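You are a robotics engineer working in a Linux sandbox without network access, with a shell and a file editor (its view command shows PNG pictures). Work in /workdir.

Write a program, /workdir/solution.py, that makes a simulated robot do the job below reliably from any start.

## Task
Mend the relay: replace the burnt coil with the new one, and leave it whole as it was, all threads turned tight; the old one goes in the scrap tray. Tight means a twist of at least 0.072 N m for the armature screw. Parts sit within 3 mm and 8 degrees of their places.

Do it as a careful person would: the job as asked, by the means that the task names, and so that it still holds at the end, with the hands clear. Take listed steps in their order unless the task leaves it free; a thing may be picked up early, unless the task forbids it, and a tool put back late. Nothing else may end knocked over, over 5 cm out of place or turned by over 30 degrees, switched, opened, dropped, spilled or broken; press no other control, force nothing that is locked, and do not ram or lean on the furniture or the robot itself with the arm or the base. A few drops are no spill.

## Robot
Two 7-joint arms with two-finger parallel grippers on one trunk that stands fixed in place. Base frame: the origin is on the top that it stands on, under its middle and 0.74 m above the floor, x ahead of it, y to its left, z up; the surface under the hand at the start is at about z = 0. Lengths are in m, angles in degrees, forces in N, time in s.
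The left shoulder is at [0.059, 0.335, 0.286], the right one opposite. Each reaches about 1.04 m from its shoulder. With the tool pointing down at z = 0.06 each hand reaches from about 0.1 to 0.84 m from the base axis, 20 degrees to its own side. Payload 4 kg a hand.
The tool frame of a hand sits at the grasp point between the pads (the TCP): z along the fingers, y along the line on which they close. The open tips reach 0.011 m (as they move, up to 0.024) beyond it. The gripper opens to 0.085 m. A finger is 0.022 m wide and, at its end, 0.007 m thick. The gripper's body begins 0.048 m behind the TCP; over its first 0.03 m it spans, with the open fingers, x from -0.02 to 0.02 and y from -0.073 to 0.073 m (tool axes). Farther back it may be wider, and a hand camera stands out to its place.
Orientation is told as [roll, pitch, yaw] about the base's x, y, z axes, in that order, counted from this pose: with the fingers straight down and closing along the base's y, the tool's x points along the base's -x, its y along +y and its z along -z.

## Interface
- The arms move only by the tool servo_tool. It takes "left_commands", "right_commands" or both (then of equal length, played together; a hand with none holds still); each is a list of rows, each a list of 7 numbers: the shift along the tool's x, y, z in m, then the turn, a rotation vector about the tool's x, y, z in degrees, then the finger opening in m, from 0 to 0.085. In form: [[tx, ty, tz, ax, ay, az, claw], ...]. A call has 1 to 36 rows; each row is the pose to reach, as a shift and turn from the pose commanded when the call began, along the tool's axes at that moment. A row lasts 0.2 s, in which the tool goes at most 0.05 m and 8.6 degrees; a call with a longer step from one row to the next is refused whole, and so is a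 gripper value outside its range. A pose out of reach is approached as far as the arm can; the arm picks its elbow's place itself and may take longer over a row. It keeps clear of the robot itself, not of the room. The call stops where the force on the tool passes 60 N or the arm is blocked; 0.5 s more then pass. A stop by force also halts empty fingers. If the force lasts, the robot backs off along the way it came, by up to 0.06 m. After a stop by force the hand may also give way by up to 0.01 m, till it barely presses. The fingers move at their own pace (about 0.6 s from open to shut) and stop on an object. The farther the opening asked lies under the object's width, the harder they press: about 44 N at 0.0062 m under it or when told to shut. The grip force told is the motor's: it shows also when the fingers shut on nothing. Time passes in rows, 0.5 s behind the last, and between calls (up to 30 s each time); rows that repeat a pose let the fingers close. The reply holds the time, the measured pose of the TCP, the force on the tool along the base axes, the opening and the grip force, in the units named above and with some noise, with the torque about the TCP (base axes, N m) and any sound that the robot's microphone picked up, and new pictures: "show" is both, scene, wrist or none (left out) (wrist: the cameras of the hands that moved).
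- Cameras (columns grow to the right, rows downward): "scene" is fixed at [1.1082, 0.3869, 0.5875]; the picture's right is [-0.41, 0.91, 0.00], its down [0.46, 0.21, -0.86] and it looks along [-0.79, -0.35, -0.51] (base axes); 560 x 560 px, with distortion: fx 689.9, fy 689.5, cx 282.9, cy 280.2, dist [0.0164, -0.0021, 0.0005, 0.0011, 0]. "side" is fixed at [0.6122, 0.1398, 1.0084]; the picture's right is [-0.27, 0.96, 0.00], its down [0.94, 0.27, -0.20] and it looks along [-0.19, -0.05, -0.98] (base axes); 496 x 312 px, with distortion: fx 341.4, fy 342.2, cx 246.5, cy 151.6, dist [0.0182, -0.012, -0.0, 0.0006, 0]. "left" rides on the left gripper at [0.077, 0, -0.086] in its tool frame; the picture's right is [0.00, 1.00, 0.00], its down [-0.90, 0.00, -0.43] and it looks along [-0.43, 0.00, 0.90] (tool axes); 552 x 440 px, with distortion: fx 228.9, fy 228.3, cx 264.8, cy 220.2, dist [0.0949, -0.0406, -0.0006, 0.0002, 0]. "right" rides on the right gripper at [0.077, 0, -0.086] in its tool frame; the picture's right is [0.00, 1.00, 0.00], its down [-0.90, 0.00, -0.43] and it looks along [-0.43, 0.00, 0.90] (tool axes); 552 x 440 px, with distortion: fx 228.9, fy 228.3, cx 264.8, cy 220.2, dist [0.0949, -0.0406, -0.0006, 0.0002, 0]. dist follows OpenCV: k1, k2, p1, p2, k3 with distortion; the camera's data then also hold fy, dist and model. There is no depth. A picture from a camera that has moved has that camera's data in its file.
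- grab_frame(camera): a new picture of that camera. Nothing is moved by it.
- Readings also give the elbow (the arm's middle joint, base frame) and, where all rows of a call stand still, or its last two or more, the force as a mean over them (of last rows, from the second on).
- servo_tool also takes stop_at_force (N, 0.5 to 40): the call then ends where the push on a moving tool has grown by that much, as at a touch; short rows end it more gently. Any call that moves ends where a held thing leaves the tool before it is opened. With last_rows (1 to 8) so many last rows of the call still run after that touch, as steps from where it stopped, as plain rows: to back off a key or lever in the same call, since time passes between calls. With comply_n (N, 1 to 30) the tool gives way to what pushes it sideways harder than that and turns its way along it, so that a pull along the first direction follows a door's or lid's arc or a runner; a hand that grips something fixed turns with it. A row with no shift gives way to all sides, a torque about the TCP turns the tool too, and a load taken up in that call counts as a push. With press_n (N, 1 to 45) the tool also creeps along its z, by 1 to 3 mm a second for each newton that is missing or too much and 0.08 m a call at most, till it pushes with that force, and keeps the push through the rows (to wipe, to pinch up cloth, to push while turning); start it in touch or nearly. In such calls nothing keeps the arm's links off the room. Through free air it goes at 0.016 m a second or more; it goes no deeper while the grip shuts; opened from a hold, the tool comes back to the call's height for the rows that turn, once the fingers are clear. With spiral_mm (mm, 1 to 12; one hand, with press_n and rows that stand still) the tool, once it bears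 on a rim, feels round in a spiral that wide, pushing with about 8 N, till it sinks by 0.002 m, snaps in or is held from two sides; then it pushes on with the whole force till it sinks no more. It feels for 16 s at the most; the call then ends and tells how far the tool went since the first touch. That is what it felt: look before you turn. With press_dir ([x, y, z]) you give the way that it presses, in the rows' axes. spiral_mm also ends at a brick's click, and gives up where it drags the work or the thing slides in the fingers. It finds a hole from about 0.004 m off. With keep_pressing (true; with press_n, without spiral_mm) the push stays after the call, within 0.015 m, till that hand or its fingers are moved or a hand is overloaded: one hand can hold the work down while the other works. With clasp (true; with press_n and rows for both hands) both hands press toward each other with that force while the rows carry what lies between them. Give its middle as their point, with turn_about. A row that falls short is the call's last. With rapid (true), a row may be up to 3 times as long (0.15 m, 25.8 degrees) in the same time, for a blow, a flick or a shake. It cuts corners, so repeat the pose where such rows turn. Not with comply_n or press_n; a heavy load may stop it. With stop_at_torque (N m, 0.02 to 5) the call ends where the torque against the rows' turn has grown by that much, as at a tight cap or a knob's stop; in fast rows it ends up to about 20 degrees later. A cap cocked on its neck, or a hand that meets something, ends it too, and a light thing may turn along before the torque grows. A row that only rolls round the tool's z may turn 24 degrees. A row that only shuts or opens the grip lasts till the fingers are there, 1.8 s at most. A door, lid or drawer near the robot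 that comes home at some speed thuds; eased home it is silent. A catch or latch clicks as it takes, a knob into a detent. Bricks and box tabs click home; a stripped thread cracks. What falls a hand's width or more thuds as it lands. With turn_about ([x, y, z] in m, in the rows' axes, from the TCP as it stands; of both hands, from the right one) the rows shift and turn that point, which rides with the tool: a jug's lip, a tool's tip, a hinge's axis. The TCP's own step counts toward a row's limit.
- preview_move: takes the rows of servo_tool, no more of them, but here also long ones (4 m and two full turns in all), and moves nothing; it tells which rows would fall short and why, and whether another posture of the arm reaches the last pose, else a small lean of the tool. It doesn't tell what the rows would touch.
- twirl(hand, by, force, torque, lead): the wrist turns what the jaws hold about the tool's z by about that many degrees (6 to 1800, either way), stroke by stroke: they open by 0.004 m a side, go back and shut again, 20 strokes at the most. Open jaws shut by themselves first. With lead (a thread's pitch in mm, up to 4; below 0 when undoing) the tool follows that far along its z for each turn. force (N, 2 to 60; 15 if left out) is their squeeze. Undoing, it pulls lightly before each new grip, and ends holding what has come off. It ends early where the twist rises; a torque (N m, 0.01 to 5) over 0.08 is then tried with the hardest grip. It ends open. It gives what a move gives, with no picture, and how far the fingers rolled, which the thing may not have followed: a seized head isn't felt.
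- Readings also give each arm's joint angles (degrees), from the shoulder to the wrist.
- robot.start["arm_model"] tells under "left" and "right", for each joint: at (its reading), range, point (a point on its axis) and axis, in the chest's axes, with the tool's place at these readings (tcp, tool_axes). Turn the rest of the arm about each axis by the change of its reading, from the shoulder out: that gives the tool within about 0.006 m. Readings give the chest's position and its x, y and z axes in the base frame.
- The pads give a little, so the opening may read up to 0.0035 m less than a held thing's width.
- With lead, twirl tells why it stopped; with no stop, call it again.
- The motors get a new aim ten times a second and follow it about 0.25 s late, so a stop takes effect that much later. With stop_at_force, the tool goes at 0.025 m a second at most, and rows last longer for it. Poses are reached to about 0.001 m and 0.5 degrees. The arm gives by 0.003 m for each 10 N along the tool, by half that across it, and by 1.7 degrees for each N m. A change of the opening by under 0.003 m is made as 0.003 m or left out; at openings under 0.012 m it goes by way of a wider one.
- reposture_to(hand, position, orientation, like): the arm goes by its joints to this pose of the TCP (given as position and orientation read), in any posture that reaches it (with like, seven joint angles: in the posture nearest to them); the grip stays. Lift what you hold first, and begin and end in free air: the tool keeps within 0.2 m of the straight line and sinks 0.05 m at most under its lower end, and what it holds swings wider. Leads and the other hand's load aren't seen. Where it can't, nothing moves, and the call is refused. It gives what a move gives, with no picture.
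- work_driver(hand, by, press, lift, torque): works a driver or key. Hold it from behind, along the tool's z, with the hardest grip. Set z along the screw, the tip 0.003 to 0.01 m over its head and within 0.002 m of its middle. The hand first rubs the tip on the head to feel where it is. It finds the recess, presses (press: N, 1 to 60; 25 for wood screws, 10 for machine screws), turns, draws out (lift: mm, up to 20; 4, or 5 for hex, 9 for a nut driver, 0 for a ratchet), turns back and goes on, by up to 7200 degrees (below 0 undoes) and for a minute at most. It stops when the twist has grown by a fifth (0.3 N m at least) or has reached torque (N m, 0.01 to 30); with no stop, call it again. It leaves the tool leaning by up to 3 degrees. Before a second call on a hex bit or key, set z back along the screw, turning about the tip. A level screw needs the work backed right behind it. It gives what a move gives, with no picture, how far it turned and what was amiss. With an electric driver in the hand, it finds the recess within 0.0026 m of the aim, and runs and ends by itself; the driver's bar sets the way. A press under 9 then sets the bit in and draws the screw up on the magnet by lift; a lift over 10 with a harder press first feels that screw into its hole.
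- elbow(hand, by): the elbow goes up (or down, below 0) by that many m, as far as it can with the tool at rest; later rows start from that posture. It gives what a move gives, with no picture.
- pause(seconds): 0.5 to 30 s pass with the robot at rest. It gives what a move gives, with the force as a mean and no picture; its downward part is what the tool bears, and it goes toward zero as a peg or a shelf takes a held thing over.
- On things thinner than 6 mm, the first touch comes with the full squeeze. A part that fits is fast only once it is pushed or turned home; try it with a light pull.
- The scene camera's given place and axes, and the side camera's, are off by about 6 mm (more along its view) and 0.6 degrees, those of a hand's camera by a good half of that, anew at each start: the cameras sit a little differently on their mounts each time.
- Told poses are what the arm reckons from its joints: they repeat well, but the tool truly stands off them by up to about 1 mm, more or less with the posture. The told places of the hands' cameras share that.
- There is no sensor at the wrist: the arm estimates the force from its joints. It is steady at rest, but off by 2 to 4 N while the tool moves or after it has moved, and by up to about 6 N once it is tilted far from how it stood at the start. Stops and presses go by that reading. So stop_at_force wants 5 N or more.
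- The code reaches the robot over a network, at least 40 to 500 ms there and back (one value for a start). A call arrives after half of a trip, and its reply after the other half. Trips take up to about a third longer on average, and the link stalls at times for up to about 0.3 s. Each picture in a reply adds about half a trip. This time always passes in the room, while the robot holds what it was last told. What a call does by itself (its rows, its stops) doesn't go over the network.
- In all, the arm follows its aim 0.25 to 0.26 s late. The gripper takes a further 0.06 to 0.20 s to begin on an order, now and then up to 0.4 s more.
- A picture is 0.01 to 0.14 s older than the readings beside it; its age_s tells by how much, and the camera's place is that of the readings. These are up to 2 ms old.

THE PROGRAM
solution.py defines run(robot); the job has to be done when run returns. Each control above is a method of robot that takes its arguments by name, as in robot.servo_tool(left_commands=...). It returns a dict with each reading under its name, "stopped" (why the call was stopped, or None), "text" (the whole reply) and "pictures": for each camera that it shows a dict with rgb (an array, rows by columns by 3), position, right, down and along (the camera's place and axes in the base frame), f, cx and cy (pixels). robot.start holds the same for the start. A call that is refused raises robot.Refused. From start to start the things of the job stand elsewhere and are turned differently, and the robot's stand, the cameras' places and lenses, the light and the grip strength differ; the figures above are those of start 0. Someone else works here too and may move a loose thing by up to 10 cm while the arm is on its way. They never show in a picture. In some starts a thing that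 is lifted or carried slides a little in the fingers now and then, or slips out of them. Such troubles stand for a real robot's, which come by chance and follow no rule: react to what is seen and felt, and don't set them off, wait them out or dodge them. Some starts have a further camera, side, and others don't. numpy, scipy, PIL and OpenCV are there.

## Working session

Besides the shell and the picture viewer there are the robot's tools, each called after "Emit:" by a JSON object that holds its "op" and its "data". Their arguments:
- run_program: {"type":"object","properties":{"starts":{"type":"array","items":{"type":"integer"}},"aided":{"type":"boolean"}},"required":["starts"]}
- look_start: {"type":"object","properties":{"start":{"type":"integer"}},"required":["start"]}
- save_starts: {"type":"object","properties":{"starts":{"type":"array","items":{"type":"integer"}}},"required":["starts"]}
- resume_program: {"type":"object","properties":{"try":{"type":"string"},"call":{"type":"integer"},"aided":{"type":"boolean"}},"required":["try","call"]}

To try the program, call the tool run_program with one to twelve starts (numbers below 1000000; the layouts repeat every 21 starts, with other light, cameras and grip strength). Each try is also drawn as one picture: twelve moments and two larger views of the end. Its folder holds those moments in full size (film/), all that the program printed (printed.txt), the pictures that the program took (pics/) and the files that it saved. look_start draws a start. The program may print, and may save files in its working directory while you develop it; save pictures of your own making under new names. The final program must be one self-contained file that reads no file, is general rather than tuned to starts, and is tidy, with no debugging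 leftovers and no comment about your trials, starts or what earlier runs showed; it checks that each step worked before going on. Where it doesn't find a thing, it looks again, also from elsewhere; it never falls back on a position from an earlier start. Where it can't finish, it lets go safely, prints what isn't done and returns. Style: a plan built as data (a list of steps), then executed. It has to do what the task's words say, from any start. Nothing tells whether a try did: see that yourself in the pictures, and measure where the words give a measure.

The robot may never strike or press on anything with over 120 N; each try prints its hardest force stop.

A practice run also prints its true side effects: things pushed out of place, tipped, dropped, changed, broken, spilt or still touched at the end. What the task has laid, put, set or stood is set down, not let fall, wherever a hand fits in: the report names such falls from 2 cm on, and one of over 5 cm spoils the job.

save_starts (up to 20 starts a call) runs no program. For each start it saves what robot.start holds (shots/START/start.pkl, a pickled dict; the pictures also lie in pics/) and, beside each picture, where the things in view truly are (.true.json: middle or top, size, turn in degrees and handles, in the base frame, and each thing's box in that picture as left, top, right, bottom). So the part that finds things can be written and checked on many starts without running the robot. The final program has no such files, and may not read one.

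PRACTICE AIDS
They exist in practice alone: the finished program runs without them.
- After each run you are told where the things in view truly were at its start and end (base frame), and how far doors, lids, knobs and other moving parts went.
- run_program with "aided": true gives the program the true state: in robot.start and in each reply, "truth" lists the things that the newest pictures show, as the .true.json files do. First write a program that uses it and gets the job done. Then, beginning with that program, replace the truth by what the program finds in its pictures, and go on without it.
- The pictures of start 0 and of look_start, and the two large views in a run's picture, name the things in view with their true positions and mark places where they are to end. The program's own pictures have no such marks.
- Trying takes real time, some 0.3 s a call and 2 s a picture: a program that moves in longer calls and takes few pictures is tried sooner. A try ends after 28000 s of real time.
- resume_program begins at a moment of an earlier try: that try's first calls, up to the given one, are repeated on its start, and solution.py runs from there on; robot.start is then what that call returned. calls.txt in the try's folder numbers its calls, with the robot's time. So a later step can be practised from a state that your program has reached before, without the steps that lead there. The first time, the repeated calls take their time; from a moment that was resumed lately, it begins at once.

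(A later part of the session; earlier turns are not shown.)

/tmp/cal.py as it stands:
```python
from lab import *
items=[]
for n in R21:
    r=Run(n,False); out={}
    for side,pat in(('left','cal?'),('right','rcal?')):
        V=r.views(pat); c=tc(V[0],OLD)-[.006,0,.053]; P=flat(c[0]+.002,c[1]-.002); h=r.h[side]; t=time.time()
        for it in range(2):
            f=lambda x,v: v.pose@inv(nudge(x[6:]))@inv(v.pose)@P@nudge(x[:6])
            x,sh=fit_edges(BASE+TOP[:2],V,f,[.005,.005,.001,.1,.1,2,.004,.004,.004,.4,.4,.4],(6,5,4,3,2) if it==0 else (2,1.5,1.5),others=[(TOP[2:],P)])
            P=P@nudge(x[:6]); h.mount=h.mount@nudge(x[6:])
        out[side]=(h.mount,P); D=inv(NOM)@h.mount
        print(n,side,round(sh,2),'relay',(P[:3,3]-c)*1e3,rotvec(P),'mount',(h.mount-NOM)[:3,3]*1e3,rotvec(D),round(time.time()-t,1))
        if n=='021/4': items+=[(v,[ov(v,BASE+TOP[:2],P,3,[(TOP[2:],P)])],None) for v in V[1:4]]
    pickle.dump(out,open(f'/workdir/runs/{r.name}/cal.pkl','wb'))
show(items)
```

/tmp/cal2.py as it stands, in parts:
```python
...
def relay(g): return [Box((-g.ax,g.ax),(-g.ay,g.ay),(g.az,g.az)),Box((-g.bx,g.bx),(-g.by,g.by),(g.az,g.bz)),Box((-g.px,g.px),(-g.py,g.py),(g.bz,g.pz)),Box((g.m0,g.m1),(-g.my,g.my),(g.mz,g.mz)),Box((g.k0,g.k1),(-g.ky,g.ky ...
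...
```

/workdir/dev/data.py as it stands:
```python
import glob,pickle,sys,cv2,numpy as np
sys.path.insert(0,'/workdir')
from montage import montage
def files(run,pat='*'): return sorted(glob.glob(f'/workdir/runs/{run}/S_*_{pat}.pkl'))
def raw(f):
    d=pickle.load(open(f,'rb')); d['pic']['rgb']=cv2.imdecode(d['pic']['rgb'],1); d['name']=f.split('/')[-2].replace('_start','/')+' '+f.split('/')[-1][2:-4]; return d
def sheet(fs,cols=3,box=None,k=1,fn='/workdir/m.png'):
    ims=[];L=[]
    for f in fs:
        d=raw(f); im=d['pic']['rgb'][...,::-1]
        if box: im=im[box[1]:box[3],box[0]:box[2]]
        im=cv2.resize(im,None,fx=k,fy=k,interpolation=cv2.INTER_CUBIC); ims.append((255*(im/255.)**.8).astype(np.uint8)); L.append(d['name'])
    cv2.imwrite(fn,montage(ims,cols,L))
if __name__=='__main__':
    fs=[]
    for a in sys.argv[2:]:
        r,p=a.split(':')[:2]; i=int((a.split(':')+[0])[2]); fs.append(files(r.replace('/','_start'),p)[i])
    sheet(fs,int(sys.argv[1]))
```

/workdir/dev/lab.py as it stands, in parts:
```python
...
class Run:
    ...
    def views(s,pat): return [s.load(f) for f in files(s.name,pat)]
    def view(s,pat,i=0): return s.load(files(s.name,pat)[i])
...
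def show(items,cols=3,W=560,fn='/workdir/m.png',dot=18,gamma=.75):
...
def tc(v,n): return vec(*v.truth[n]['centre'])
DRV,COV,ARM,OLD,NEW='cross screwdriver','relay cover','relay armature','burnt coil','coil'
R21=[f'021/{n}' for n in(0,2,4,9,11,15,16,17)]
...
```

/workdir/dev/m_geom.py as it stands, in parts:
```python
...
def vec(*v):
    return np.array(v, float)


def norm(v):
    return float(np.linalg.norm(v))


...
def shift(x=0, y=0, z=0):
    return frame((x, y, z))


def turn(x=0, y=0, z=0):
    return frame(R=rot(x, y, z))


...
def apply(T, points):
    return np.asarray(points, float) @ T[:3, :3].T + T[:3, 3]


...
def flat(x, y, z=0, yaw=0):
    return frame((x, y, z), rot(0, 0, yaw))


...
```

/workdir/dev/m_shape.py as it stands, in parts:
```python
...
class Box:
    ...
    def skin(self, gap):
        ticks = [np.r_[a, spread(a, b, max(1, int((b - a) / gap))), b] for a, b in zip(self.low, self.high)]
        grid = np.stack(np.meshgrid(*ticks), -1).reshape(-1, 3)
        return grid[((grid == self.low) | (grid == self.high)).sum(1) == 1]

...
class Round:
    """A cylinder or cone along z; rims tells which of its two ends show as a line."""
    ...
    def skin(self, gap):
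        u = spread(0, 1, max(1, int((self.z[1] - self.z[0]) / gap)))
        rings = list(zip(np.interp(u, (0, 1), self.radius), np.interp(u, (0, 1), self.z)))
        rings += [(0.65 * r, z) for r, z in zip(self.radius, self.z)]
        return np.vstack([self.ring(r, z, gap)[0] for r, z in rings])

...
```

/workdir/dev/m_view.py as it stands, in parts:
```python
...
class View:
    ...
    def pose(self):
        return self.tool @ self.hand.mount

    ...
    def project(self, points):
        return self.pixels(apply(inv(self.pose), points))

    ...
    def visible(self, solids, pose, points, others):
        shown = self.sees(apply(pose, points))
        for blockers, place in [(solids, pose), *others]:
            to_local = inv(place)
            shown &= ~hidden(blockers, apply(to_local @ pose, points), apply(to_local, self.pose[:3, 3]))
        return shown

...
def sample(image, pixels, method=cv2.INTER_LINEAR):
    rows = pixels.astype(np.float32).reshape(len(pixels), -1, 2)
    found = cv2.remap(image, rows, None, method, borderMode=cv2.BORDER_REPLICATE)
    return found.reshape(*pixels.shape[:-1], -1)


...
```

View /workdir/m1.png

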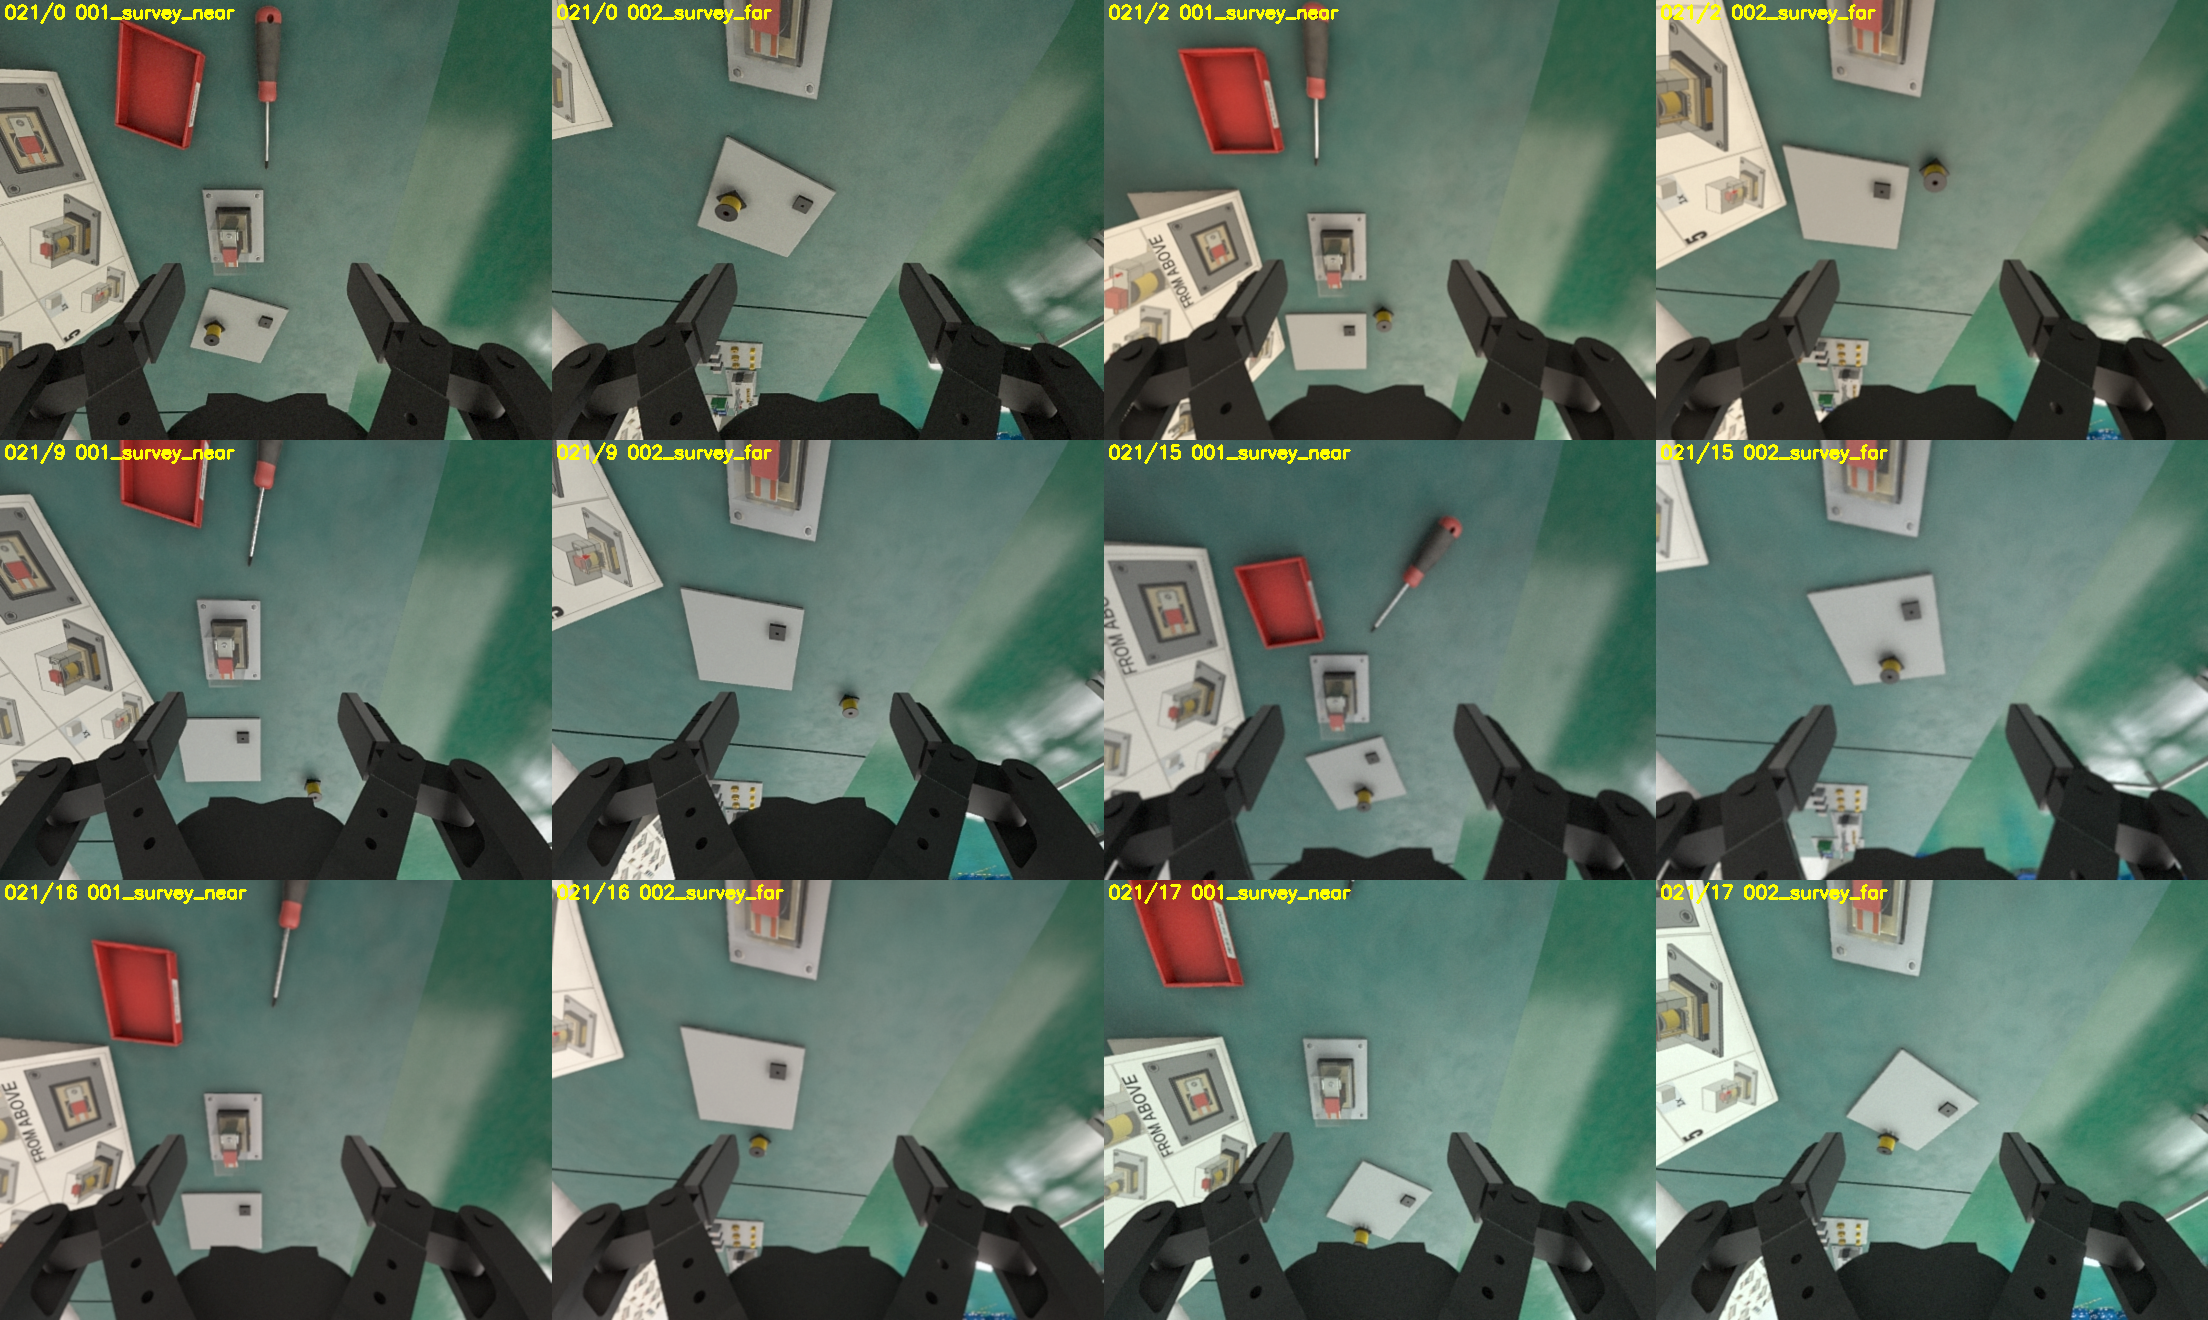

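```bash
cd /workdir; ls runs/021_start11 | tr '\n' ' '; echo; ls runs/021_start0 | tr '\n' ' '; echo;  ls runs/021_start9 | tr '\n' ' '; echo; ls runs/021_start17 | tr '\n' ' '; echo; cat /tmp/parts.py | head -50; cat /tmp/tip.py
```

```text
S_001_survey_near.pkl S_002_survey_far.pkl S_003_cal0.pkl S_004_cal1.pkl S_005_cal2.pkl S_006_cal3.pkl S_007_cal4.pkl S_008_pre_cov.pkl S_009_at_cov.pkl S_010_grip_cov.pkl S_011_held_cov.pkl S_012_low_cov.pkl S_013_put_cov.pkl S_014_parked_cov.pkl S_015_rcal0.pkl S_016_rcal1.pkl S_017_rcal2.pkl S_018_rcal3.pkl S_019_rcal4.pkl S_020_drv_far.pkl S_021_pre_drv.pkl S_022_at_drv.pkl S_023_grip_drv.pkl S_024_held_drv.pkl S_025_give.pkl S_026_pre_take.pkl S_027_tip0.pkl S_028_ltip.pkl S_029_tip90.pkl S_030_tip-90.pkl S_031_over.pkl S_032_hover0.pkl S_033_seated0.pkl S_034_hover1.pkl S_035_seated1.pkl S_036_hover7.pkl S_037_hover12.pkl S_038_seated12.pkl S_039_ltip_after.pkl S_040_pre_back.pkl S_041_back.pkl S_042_low_drv.pkl S_043_put_drv.pkl S_044_laid.pkl S_045_loose.pkl S_046_pre_arm.pkl S_047_at_arm.pkl S_048_grip_arm.pkl S_049_held_arm.pkl S_050_low_arm.pkl S_051_put_arm.pkl S_052_bare.pkl S_053_pre_old.pkl S_054_at_old.pkl S_055_grip_old.pkl S_056_held_old.pkl S_057_over_tray.pkl S_058_low_old.pkl S_059_put_old.pkl S_060_in_tray.pkl S_061_new_far.pkl S_062_pre_new.pkl S_063_at_new.pkl S_064_grip_new.pkl S_065_held_new.pkl S_066_lost_left.pkl S_067_lost_right.pkl S_068_lost.pkl cal.pkl calls.txt film film.png pics printed.txt solution.py 
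S_001_survey_near.pkl S_002_survey_far.pkl S_003_cal0.pkl S_004_cal1.pkl S_005_cal2.pkl S_006_cal3.pkl S_007_cal4.pkl S_008_pre_cov.pkl S_009_at_cov.pkl S_010_grip_cov.pkl S_011_held_cov.pkl S_012_low_cov.pkl S_013_put_cov.pkl S_014_parked_cov.pkl S_015_rcal0.pkl S_016_rcal1.pkl S_017_rcal2.pkl S_018_rcal3.pkl S_019_rcal4.pkl S_020_drv_far.pkl S_021_pre_drv.pkl S_022_at_drv.pkl S_023_grip_drv.pkl S_024_held_drv.pkl S_025_give.pkl S_026_pre_take.pkl S_027_tip0.pkl S_028_ltip.pkl S_029_tip90.pkl S_030_lost_left.pkl S_031_lost_right.pkl S_032_lost.pkl S_033_drv_far.pkl S_034_pre_drv.pkl S_035_at_drv.pkl S_036_grip_drv.pkl S_037_held_drv.pkl S_038_give.pkl S_039_pre_take.pkl cal.pkl calls.txt film film.png pics printed.txt solution.py 
S_001_survey_near.pkl S_002_survey_far.pkl S_003_cal0.pkl S_004_cal1.pkl S_005_cal2.pkl S_006_cal3.pkl S_007_cal4.pkl S_008_pre_cov.pkl S_009_at_cov.pkl S_010_grip_cov.pkl S_011_held_cov.pkl S_012_low_cov.pkl S_013_put_cov.pkl S_014_parked_cov.pkl S_015_rcal0.pkl S_016_rcal1.pkl S_017_rcal2.pkl S_018_rcal3.pkl S_019_rcal4.pkl S_020_drv_far.pkl S_021_pre_drv.pkl S_022_at_drv.pkl S_023_grip_drv.pkl S_024_held_drv.pkl S_025_give.pkl S_026_pre_take.pkl S_027_tip0.pkl S_028_ltip.pkl S_029_tip90.pkl S_030_tip-90.pkl S_031_lost_left.pkl S_032_lost_right.pkl S_033_lost.pkl S_034_drv_far.pkl S_035_pre_drv.pkl S_036_at_drv.pkl S_037_grip_drv.pkl S_038_held_drv.pkl S_039_give.pkl S_040_pre_take.pkl S_041_tip0.pkl S_042_ltip.pkl S_043_tip90.pkl S_044_tip-90.pkl S_045_over.pkl S_046_hover0.pkl S_047_seated0.pkl S_048_hover1.pkl S_049_seated1.pkl S_050_hover7.pkl S_051_hover12.pkl S_052_seated12.pkl S_053_ltip_after.pkl S_054_pre_back.pkl S_055_back.pkl S_056_low_drv.pkl S_057_put_drv.pkl S_058_laid.pkl S_059_loose.pkl S_060_pre_arm.pkl S_061_at_arm.pkl S_062_grip_arm.pkl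 S_063_held_arm.pkl S_064_low_arm.pkl S_065_put_arm.pkl S_066_bare.pkl S_067_pre_old.pkl S_068_at_old.pkl S_069_grip_old.pkl S_070_held_old.pkl S_071_over_tray.pkl S_072_low_old.pkl S_073_put_old.pkl S_074_in_tray.pkl S_075_new_far.pkl S_076_pre_new.pkl S_077_at_new.pkl S_078_grip_new.pkl S_079_held_new.pkl cal.pkl calls.txt film film.png pics printed.txt solution.py 
S_001_survey_near.pkl S_002_survey_far.pkl S_003_cal0.pkl S_004_cal1.pkl S_005_cal2.pkl S_006_cal3.pkl S_007_cal4.pkl S_008_pre_cov.pkl S_009_at_cov.pkl S_010_grip_cov.pkl S_011_held_cov.pkl S_012_low_cov.pkl S_013_put_cov.pkl S_014_parked_cov.pkl S_015_rcal0.pkl S_016_rcal1.pkl S_017_rcal2.pkl S_018_rcal3.pkl S_019_rcal4.pkl S_020_drv_far.pkl S_021_pre_drv.pkl S_022_at_drv.pkl S_023_grip_drv.pkl S_024_held_drv.pkl S_025_give.pkl S_026_pre_take.pkl S_027_tip0.pkl S_028_ltip.pkl S_029_tip90.pkl S_030_tip-90.pkl S_031_over.pkl S_032_hover0.pkl S_033_seated0.pkl S_034_hover1.pkl S_035_seated1.pkl S_036_hover7.pkl S_037_hover12.pkl S_038_seated12.pkl S_039_ltip_after.pkl S_040_pre_back.pkl S_041_back.pkl S_042_low_drv.pkl S_043_put_drv.pkl S_044_laid.pkl S_045_loose.pkl S_046_pre_arm.pkl S_047_at_arm.pkl S_048_grip_arm.pkl S_049_held_arm.pkl S_050_lost_left.pkl S_051_lost_right.pkl S_052_lost.pkl S_053_lost0.pkl S_054_lost1.pkl S_055_loose.pkl S_056_pre_arm.pkl S_057_at_arm.pkl S_058_grip_arm.pkl S_059_held_arm.pkl cal.pkl calls.txt film film.png pics printed.txt solution.py 
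from lab import *
def coil(g): return [Box((-g.f,g.f),(-g.f,g.f),(g.f0,g.f1)),Round(g.w,(g.f1,g.t0)),Round(g.t,(g.t0,g.t1)),Round(g.h,(g.t1-.01,g.t1+.01),rims=(False,True))]
def arm(g): return [Box((g.x0,g.x1),(-g.y,g.y),(g.z,g.z)),Box((g.k0,g.k1),(-g.ky,g.ky),(g.z,g.kz))]+[Box((g.k1,g.c1),sorted((s*g.cy0,s*g.cy1)),(g.z+.3,g.z+.3)) for s in(-1,1)]
def cover(g): return [Box((-g.x,g.x),(-g.y,g.y),(g.z0,g.z1),'clear')]
def tray(g): return [Box((-g.x,g.x),sorted((s*g.y,s*g.iy)),(0,g.z)) for s in(-1,1)]+[Box(sorted((s*g.x,s*g.ix)),(-g.y,g.y),(0,g.z)) for s in(-1,1)]
items=[]
def go(model,geo,sig,pats,name,pose,runs,faint=1.,pick=(1,2)):
    groups=[]
    for n in runs:
        r=Run(n); V=[r.view(*p) for p in pats]; t=V[0].truth[name]; P=pose(vec(*t['centre']),t['yaw']); P[:3,3]+=r.relay['left'][:3,3]*[1,1,0]-np.round(r.relay['left'][:3,3],2)*[1,1,0]
        groups.append(([.001,.001,.0003,0,0,1],lambda g,x,V=V,P=P:[(v,model(g),P@nudge(x),()) for v in V]))
    g,X=joint(groups,geo,sig,(4,3,3,2,2,1.5,1.5),faint); print((np.array(X)*([1e3]*3+[1]*3))[:,[0,1,2,5]].round(1).tolist())
    S=groups[1][1](g,X[1]); items.extend((v,[ov(v,s,P,4)],None) for v,s,P,o in [S[i] for i in pick])
F=['021/2','021/4','021/15','021/16']
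go(coil,dict(f=18,f0=5,f1=10,w=15,t0=39,t=17,t1=42,h=4.5),{'*':1},[('tabs0',),('tabs1',),('tabs2',),('pre_new',-1),('at_new',-1)],NEW,lambda c,y:flat(c[0],c[1],0,y),F,pick=(0,2,4))
go(arm,dict(x0=-41.5,x1=29,y=11,z=3,k0=-12.5,k1=12.5,ky=11,kz=13,c1=27.5,cy0=4,cy1=10),{'*':1},[('arm_far',),('pre_arm',-1),('at_arm',-1),('new_side',),('tabs1',)],ARM,lambda c,y:flat(c[0],c[1],0,y+180)@shift(.006),F)
go(cover,dict(x=43.5,y=27.5,z0=0,z1=72),{'*':1},[('cov_far',),('pre_cov',-1),('at_cov',-1),('arm_far',),('loose',)],COV,lambda c,y:flat(c[0],c[1],0,y),F,.3,pick=(0,1,2))
go(tray,dict(x=65,y=50,ix=61,iy=46,z=30),{'*':1},[('survey_near',),('in_tray',)],'scrap tray',lambda c,y:flat(c[0],c[1],0,y),F,pick=(1,))
show(items,3,560,dot=16)
from lab import *
def held(x): 
    tip=vec(0,0,.168)+x[:3]; return frame(tip,rot(*np.degrees([-tip[1],tip[0],0])/tip[2]))
for n in R21:
    r=Run(n); off=r.relay['right'][:3,3]-r.relay['left'][:3,3]
    for k in range(len(files(r.name,'tip-90'))):
        V=[r.view(p,k-len(files(r.name,'tip-90'))) if n!='021/0' else None for p in('tip0','tip90','tip-90')]
        if V[0] is None: continue
        out=[]
        for sol in(BLADE[:2]+[Round(2.8,(-20,-15.4),rims=(False,True))],BLADE):
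            x,sh=fit_edges(sol,V,lambda x,v:frame(off+x[3:])@v.poses['left']@held(x),[.003,.003,.004,.0007,.0007,.0007],(7,5,4,3,2,1.5,1.5))
            out+=[x*1e3,round(sh,2)]
        v=V[0]; print(n,k,*out,'true',(apply(inv(v.poses['left']),tc(v,DRV))[2]+.1023-.168).round(4))
```

```bash
cd /workdir; cp /tmp/cal.py /tmp/cal2.py /tmp/parts.py /tmp/tip.py /tmp/chk.py dev/ 2>/dev/null; cat > /tmp/s1.py <<'E'
from lab import *
items=[]
def at(run,pat,p,r=.04,i=0):
    R=Run(run); v=R.view(pat,i)
    if isinstance(p,str): p=tc(v,p)
    else: p=R.relay['left'][:3,3]+p
    u=v.project(p[None])[0]; k=r*v.focal[0]/norm(p-v.pose[:3,3])
    items.append((v,[],[int(max(0,u[0]-k)),int(max(0,u[1]-k)),int(u[0]+k),int(u[1]+k)]))
at('021/11','lost',NEW); at('021/11','lost_left',NEW); at('021/17','survey_far',NEW)
at('021/4','over_tray',vec(0,0,.035),.06); at('021/4','new_over',vec(0,0,.035),.06); at('021/4','new_side',vec(0,0,.035),.06)
at('021/4','held_old',vec(0,0,.035),.06); at('021/4','bare',vec(0,0,.035),.06); at('021/4','tabs0',NEW)
show(items,3,520)
E
./py /tmp/s1.py; ls start0/pics; grep -h -i "tab\|coil" runs/021_start4/printed.txt | head -20
```

```text
000_left.json
000_left.png
000_right.json
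000_right.png
000_scene.json
000_scene.png
000_side.json
000_side.png
[230 t546 burnt_out] INHAND burnt coil left [ 0.2 -0.1 19.1]  yaw -180.0 tilt 0 z 0.053
[240 t566 burnt_out] TRUE burnt coil [0.324, -0.004, 0.025] -167.0 0
[241 t567 stage] TRUE coil [0.864, 0.262, 0.024] 140.0 16
[250 t585 stage] MOVED coil [0.864 0.262 0.024] -> [0.869 0.261 0.028] yaw 153.0 tilt 15
[251 t586 stage] INHAND coil left [-3.9  0.1 19.4]  yaw 153.0 tilt 15 z 0.028
[261 t606 stage] TRUE coil [0.5, 0.3, 0.021] -179.0 0
[275 t636 coil_in] grip new left [0.5003, 0.2999, 0.0253] [0.1, -0.2, -178.9] F [-0.3, -1.0, 0.4] w 0.0359 q [  4  41   1 107  -1  32  -4]
[276 t637 coil_in] INHAND coil left [-1.3 -0.1  4.3]  yaw -179.0 tilt 0 z 0.021
[279 t644 coil_in] TRUE coil [0.554, 0.12, 0.115] 180.0 0
[281 t652 coil_in] insert False left [0.5566, 0.1197, 0.0785] [-0.2, 0.3, -179.8] F [-0.2, -0.5, -0.8] w 0.0359 q [ 24  44   1  85   0  51 -23]
[281 t652 coil_in] TRUE coil [0.556, 0.12, 0.074] -180.0 0
[282 t658 coil_in] insert True left [0.5566, 0.1197, 0.0577] [-0.2, 0.2, -179.8] F [-0.5, -0.8, 0.2] w 0.0359 q [ 24  46   1  86  -1  48 -23]
[282 t658 coil_in] TRUE coil [0.556, 0.119, 0.053] -180.0 0
[284 t660 coil_in] TRUE coil [0.556, 0.119, 0.053] -180.0 0
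[466 t1083 cover_on] TRUE coil [0.556, 0.119, 0.053] -180.0 0
[466 t1083 cover_on] TRUE burnt coil [0.324, -0.004, 0.025] -167.0 0
```

View /workdir/m.png

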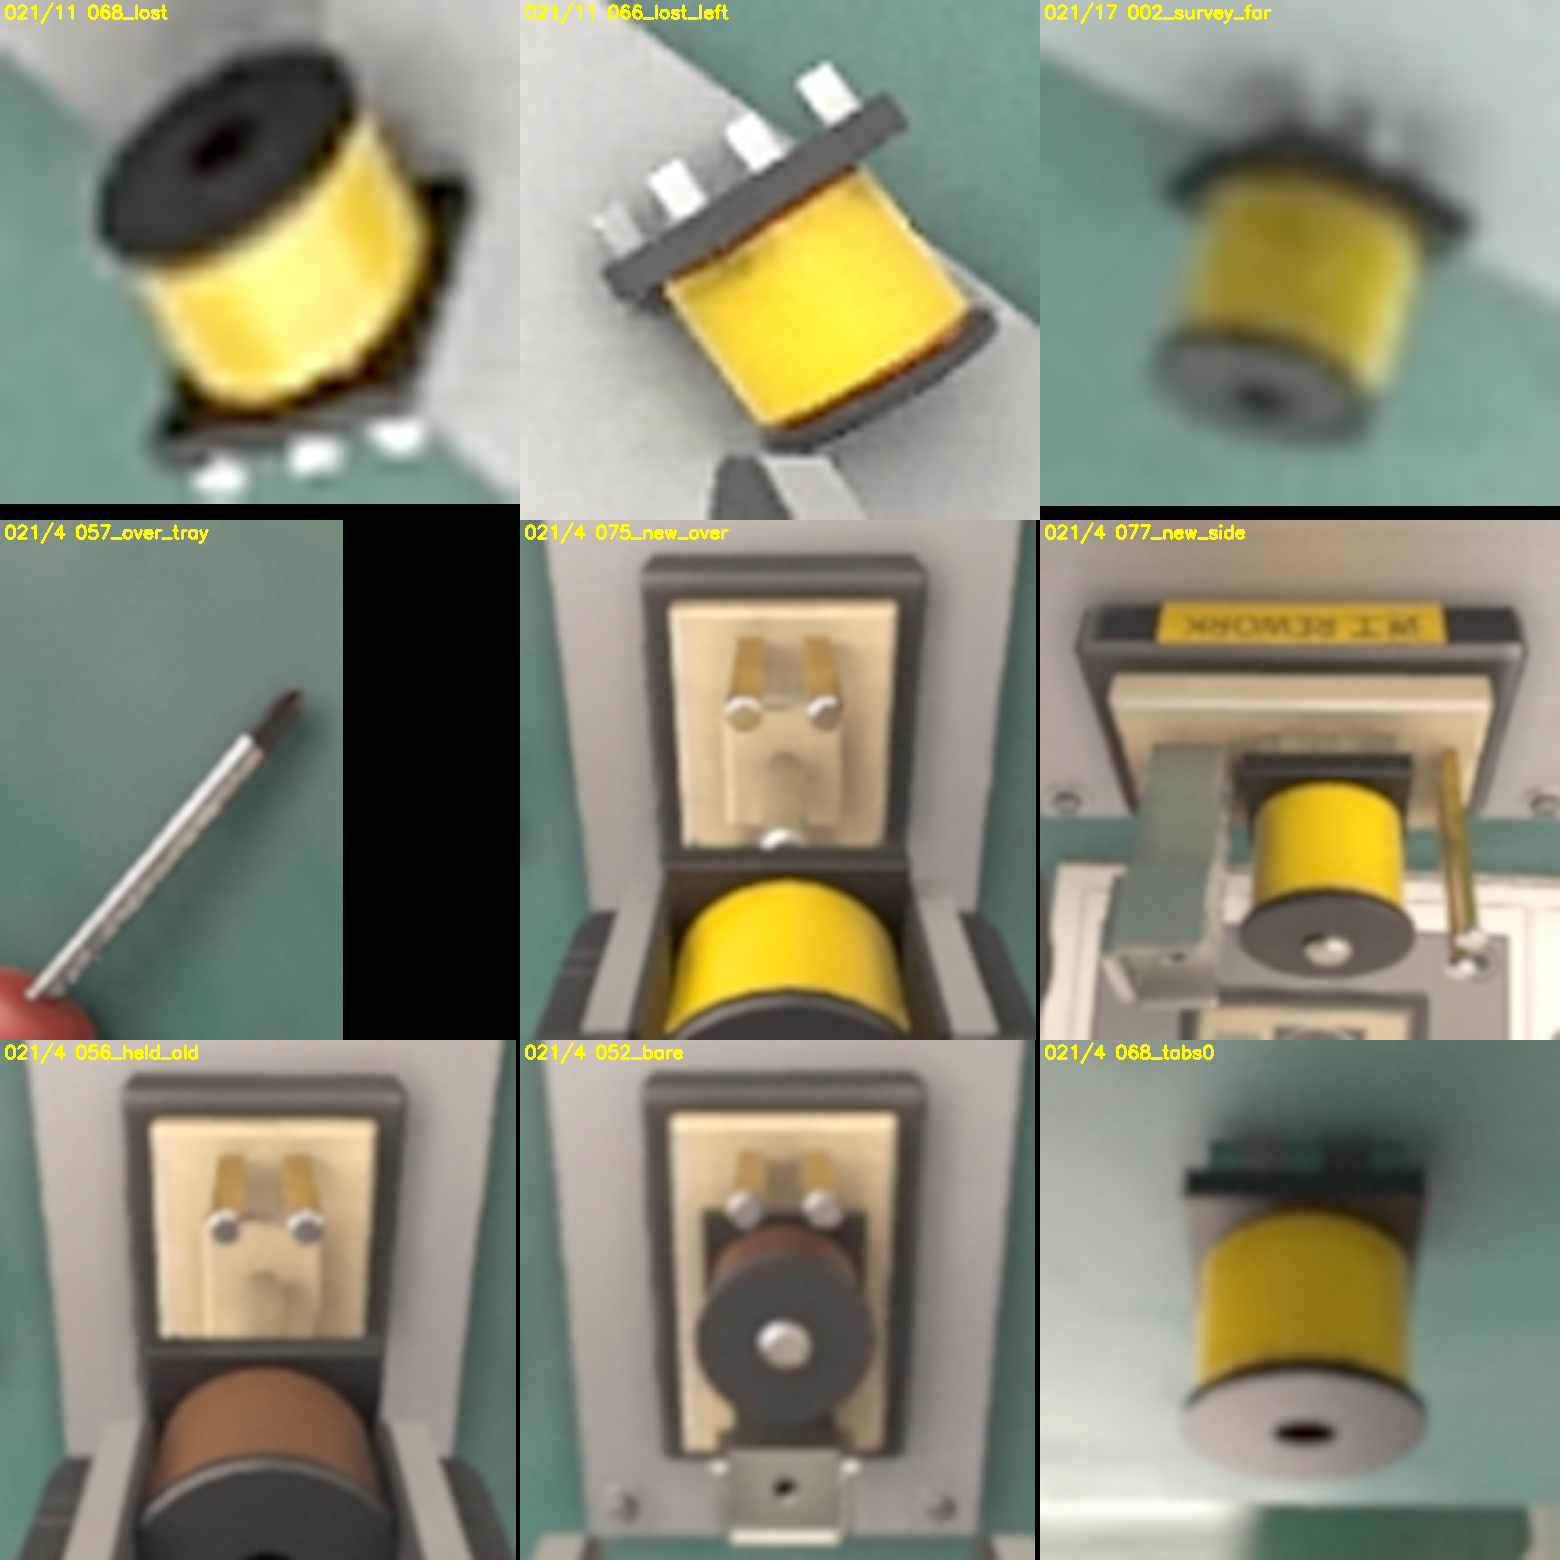

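```bash
cd /workdir; cat > /tmp/s2.py <<'E'
from lab import *
COIL=lambda c:[Box((-17.8,17.8),(-17.8,17.8),(7.8,12.5),'foot'),Round(16.3,(12.5,40),c,rims=NO_RIMS),Round(17.8,(40,41.8),'flange')]
ARMS=[Box((-41,29.1),(-11.1,11.1),(0,3),'strip'),Box((-12.7,12.1),(-11.2,11.2),(3,12.7),'red')]
S={}
def add(key,v,sol,P):
    for s in sol:
        if not s.colour: continue
        p=s.skin(.004); ok=v.visible(sol,P,p,())
        if ok.sum()<3: continue
        c=np.median(sample(v.rgb,v.project(apply(P,p[ok]))[None])[0],0); lev=np.median(v.rgb[:260,120:420].mean(2))
        S.setdefault((key,s.colour),[]).append([(c[0]-c[1])/(c[0]+c[1]),(c[1]-c[2])/(c[1]+c[2]),c.mean()/lev])
for n in R21:
    r=Run(n); Q=r.relay['left']
    for p in('survey_near','cal0','cal2'):
        v=r.view(p); add('relay',v,BASE+TOP,Q)
        c=np.median(v.rgb[:260,220:400].reshape(-1,3),0); S.setdefault(('table',p),[]).append([(c[0]-c[1])/(c[0]+c[1]),(c[1]-c[2])/(c[1]+c[2]),c.mean()])
    c=np.median(v.rgb[400:,220:320].reshape(-1,3),0); S.setdefault(('grip',''),[]).append([(c[0]-c[1])/(c[0]+c[1]),(c[1]-c[2])/(c[1]+c[2]),c.mean()])
    for p in('drv_far','pre_drv'):
        v=r.view(p); t=v.truth[DRV]; add('drv',v,BLADE+HANDLE,flat(*t['centre'][:2],.0115,t['yaw'])@turn(y=93.3)@shift(z=.102))
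    for p,nm,c in(('survey_far',NEW,'yellow'),('new_far',NEW,'yellow'),('tabs0',NEW,'yellow'),('pre_new',NEW,'yellow'),('in_tray',OLD,'brown'),('pre_old',OLD,'brown')):
        for v in r.views(p): t=v.truth[nm]; add(p,v,COIL(c),flat(*(vec(*t['centre'])-[0,0,.021]),t['yaw']))
    for p in('arm_far','pre_arm'):
        for v in r.views(p): t=v.truth[ARM]; add('arm',v,ARMS,flat(*t['centre'][:2],t['foot_top_z'][0],t['yaw']+180)@shift(.006))
for k,a in S.items(): print(k,len(a),'min',np.min(a,0),'med',np.median(a,0),'max',np.max(a,0))
E
./py /tmp/s2.py; grep -h "stroke" runs/021_start4/printed.txt | cut -c1-200 | sed 's/ e \[.*L0/ L0/' | cut -c1-140
```

```text
('relay', 'dark') 24 min [-0.04  0.03  0.42] med [0.03 0.04 0.81] max [0.07 0.1  1.28]
('relay', 'red') 24 min [0.24 0.03 1.03] med [0.31 0.05 1.29] max [0.39 0.09 1.51]
('table', 'survey_near') 8 min [-0.2   0.03 74.67] med [-0.15  0.04 84.83] max [ -0.14   0.08 110.67]
('table', 'cal0') 8 min [-0.17  0.03 76.33] med [-0.11  0.04 95.83] max [ -0.08   0.07 111.  ]
('table', 'cal2') 8 min [-0.21  0.03 72.  ] med [-0.16  0.04 83.5 ] max [  0.06   0.08 111.67]
('grip', '') 8 min [-0.03  0.01 37.33] med [ 0.    0.02 44.33] max [ 0.04  0.06 52.67]
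('drv', 'dark') 64 min [-0.06  0.02  0.47] med [0.01 0.06 0.67] max [0.05 0.15 0.98]
('drv', 'red') 48 min [0.21 0.04 0.75] med [0.38 0.06 1.03] max [0.43 0.17 1.23]
('survey_far', 'foot') 8 min [-0.07  0.05  0.22] med [0.01 0.16 0.38] max [0.1  0.31 0.61]
('survey_far', 'yellow') 8 min [0.05 0.36 0.57] med [0.09 0.5  0.75] max [0.11 0.54 0.81]
('survey_far', 'flange') 8 min [-0.01  0.01  0.56] med [0.02 0.05 0.73] max [0.09 0.21 1.04]
('new_far', 'foot') 5 min [-0.04  0.06  0.35] med [0.04 0.08 0.42] max [0.05 0.11 0.55]
('new_far', 'yellow') 5 min [0.07 0.26 0.59] med [0.09 0.4  0.69] max [0.09 0.44 0.75]
('new_far', 'flange') 7 min [0.01 0.01 0.57] med [0.03 0.04 0.64] max [0.05 0.1  0.82]
('tabs0', 'foot') 4 min [-0.15  0.07  0.13] med [-0.14  0.08  0.15] max [-0.12  0.15  0.18]
('tabs0', 'yellow') 4 min [0.07 0.72 0.75] med [0.1  0.75 0.8 ] max [0.11 0.78 0.84]
('tabs0', 'flange') 4 min [-0.01  0.02  1.01] med [0.   0.04 1.05] max [0.04 0.07 1.14]
('pre_new', 'foot') 9 min [-0.15  0.04  0.26] med [-0.07  0.05  0.38] max [0.04 0.16 0.61]
('pre_new', 'yellow') 8 min [0.02 0.02 0.57] med [0.1  0.65 0.8 ] max [0.12 0.73 1.33]
('pre_new', 'flange') 11 min [0.   0.02 0.44] med [0.03 0.04 0.74] max [0.08 0.1  0.89]
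('in_tray', 'foot') 6 min [0.32 0.03 0.4 ] med [0.41 0.05 0.47] max [0.44 0.1  0.54]
('in_tray', 'brown') 6 min [0.14 0.08 0.47] med [0.17 0.08 0.51] max [0.21 0.14 0.64]
('in_tray', 'flange') 6 min [0.02 0.02 0.47] med [0.05 0.02 0.49] max [0.06 0.06 0.57]
('pre_old', 'foot') 6 min [0.02 0.13 0.52] med [0.06 0.16 0.58] max [0.11 0.22 0.73]
('pre_old', 'brown') 6 min [0.14 0.1  0.45] med [0.17 0.13 0.47] max [0.19 0.18 0.58]
('pre_old', 'flange') 6 min [-0.    0.02  0.37] med [0.04 0.03 0.4 ] max [0.05 0.07 0.43]
('arm', 'strip') 16 min [-0.01  0.04  1.43] med [0.03 0.06 1.61] max [0.07 0.12 1.92]
('arm', 'red') 16 min [0.36 0.04 1.11] med [0.41 0.06 1.22] max [0.46 0.1  1.37]
[81 t201 undo] stroke 0 k0 L0.1680 end [ 0.7  0.9 80.7] d 155.0 top 0.084 F [-0.2, -0.3, 4.2] Tz 0.0 -0.06 
[90 t219 undo] stroke 1 k0 L0.1680 end [ 0.7  0.1 81. ] d 180.0 top 0.085 F [0.1, -0.3, 4.2] Tz -0.06 -0.08 
[98 t236 undo] stroke 2 k0 L0.1680 end [ 1.   0.  81.3] d 179.0 top 0.085 F [-0.6, 0.1, 5.6] Tz -0.01 0.01 
[103 t250 undo] stroke 3 k0 L0.1680 end [ 0.7 -0.1 81.8] d 180.0 top 0.086 F [0.4, -0.2, 5.9] Tz 0.0 -0.01 
[107 t263 undo] stroke 4 k0 L0.1665 end [ 1.1 -0.1 83.7] d 180.0 top 0.086 F [0.0, -0.7, 5.0] Tz -0.03 -0.1 
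[112 t276 undo] stroke 5 k0 L0.1665 end [ 1.  -0.  84.1] d 180.0 top 0.086 F [1.3, 0.0, 5.5] Tz 0.02 -0.05 
[119 t293 undo] stroke 6 k0 L0.1665 end [ 1.1 -0.4 84.2] d 180.0 top 0.087 F [0.7, -0.2, 6.2] Tz 0.01 -0.02 
[127 t310 undo] stroke 7 k0 L0.1665 end [ 0.9 -0.2 84.8] d 179.0 top 0.087 F [0.0, -0.5, 5.2] Tz -0.15 0.06 
[134 t326 undo] stroke 8 k0 L0.1665 end [ 1.1 -0.2 85.1] d 180.0 top 0.088 F [0.2, -1.0, 5.0] Tz -0.05 -0.05 
[141 t343 undo] stroke 9 k0 L0.1665 end [ 1.   0.  85.6] d 180.0 top 0.088 F [1.4, -0.4, 4.4] Tz -0.02 -0.04 
[146 t356 undo] stroke 10 k0 L0.1665 end [ 1.1 -0.2 86. ] d 179.0 top 0.088 F [0.5, -1.3, 4.7] Tz -0.09 -0.04 
[153 t373 undo] stroke 11 k0 L0.1665 end [ 0.9 -0.2 86.4] d 180.0 top 0.089 F [0.4, -0.1, 6.3] Tz -0.01 -0.08 
[161 t390 undo] stroke 12 k0 L0.1665 end [ 1.2 -0.2 86.3] d 181.0 top 0.089 F [-0.3, -1.2, 4.7] Tz 0.02 0.08 
[169 t408 undo] stroke 13 k0 L0.1665 end [ 1.5 -0.3 86.2] d 189.0 top 0.089 F [0.9, 0.6, 5.3] Tz 0.02 -0.12 
[176 t424 undo] stroke 14 k0 L0.1665 end [ 0.9 -0.4 86.1] d 177.0 top 0.089 F [1.0, -0.6, 4.0] Tz -0.01 -0.06 
[347 t804 tighten] stroke 0 k0 L0.1680 end [ 1.  -0.9 86.3] d 164.0 top 0.088 F [1.1, 0.1, 5.0] Tz -0.06 -0.05 
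[353 t818 tighten] stroke 1 k0 L0.1680 end [ 1.2  0.1 86. ] d 179.0 top 0.088 F [0.1, 1.2, 4.8] Tz 0.06 0.05 
[358 t832 tighten] stroke 2 k0 L0.1680 end [ 1.2  0.2 85.6] d 179.0 top 0.088 F [0.9, 0.2, 4.6] Tz -0.01 0.02 
[365 t848 tighten] stroke 3 k0 L0.1680 end [ 1.   0.  85.1] d 180.0 top 0.087 F [0.4, 0.7, 6.9] Tz 0.0 -0.02 
[369 t861 tighten] stroke 4 k0 L0.1680 end [ 1.5 -0.1 84.8] d 180.0 top 0.087 F [0.4, -0.4, 6.0] Tz -0.06 0.0 
[373 t873 tighten] stroke 5 k0 L0.1696 end [ 1.2 -0.1 82.9] d 180.0 top 0.086 F [1.2, 0.4, 4.7] Tz -0.04 -0.1 
[380 t889 tighten] stroke 6 k0 L0.1696 end [ 1.2  0.1 82.3] d 180.0 top 0.086 F [0.8, 0.2, 3.0] Tz 0.0 0.08 
[388 t907 tighten] stroke 7 k0 L0.1696 end [ 1.  -0.1 81.9] d 180.0 top 0.086 F [-0.4, -1.4, 6.4] Tz 0.02 -0.06 
[392 t920 tighten] stroke 8 k0 L0.1696 end [ 1.  -0.1 81.5] d 179.0 top 0.085 F [1.6, 0.7, 5.0] Tz -0.1 -0.09 
[397 t934 tighten] stroke 9 k0 L0.1696 end [ 0.9  0.1 81. ] d 179.0 top 0.085 F [1.2, 0.9, 3.6] Tz -0.09 -0.03 
[404 t951 tighten] stroke 10 k0 L0.1696 end [ 0.8 -0.1 80.4] d 178.0 top 0.084 F [0.5, 0.5, 4.0] Tz -0.14 -0.09 
[411 t968 tighten] stroke 11 k0 L0.1696 end [ 0.7  0.  80. ] d 180.0 top 0.084 F [0.2, -0.1, 4.4] Tz 0.0 -0.01 
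[419 t982 tighten] stroke 12 k0 L0.1696 end [ 1.3  0.5 80.2] d 36.0 top 0.084 F [0.7, 0.1, 0.3] Tz -0.12 0.02 stopped in row 10 (left hand):
```

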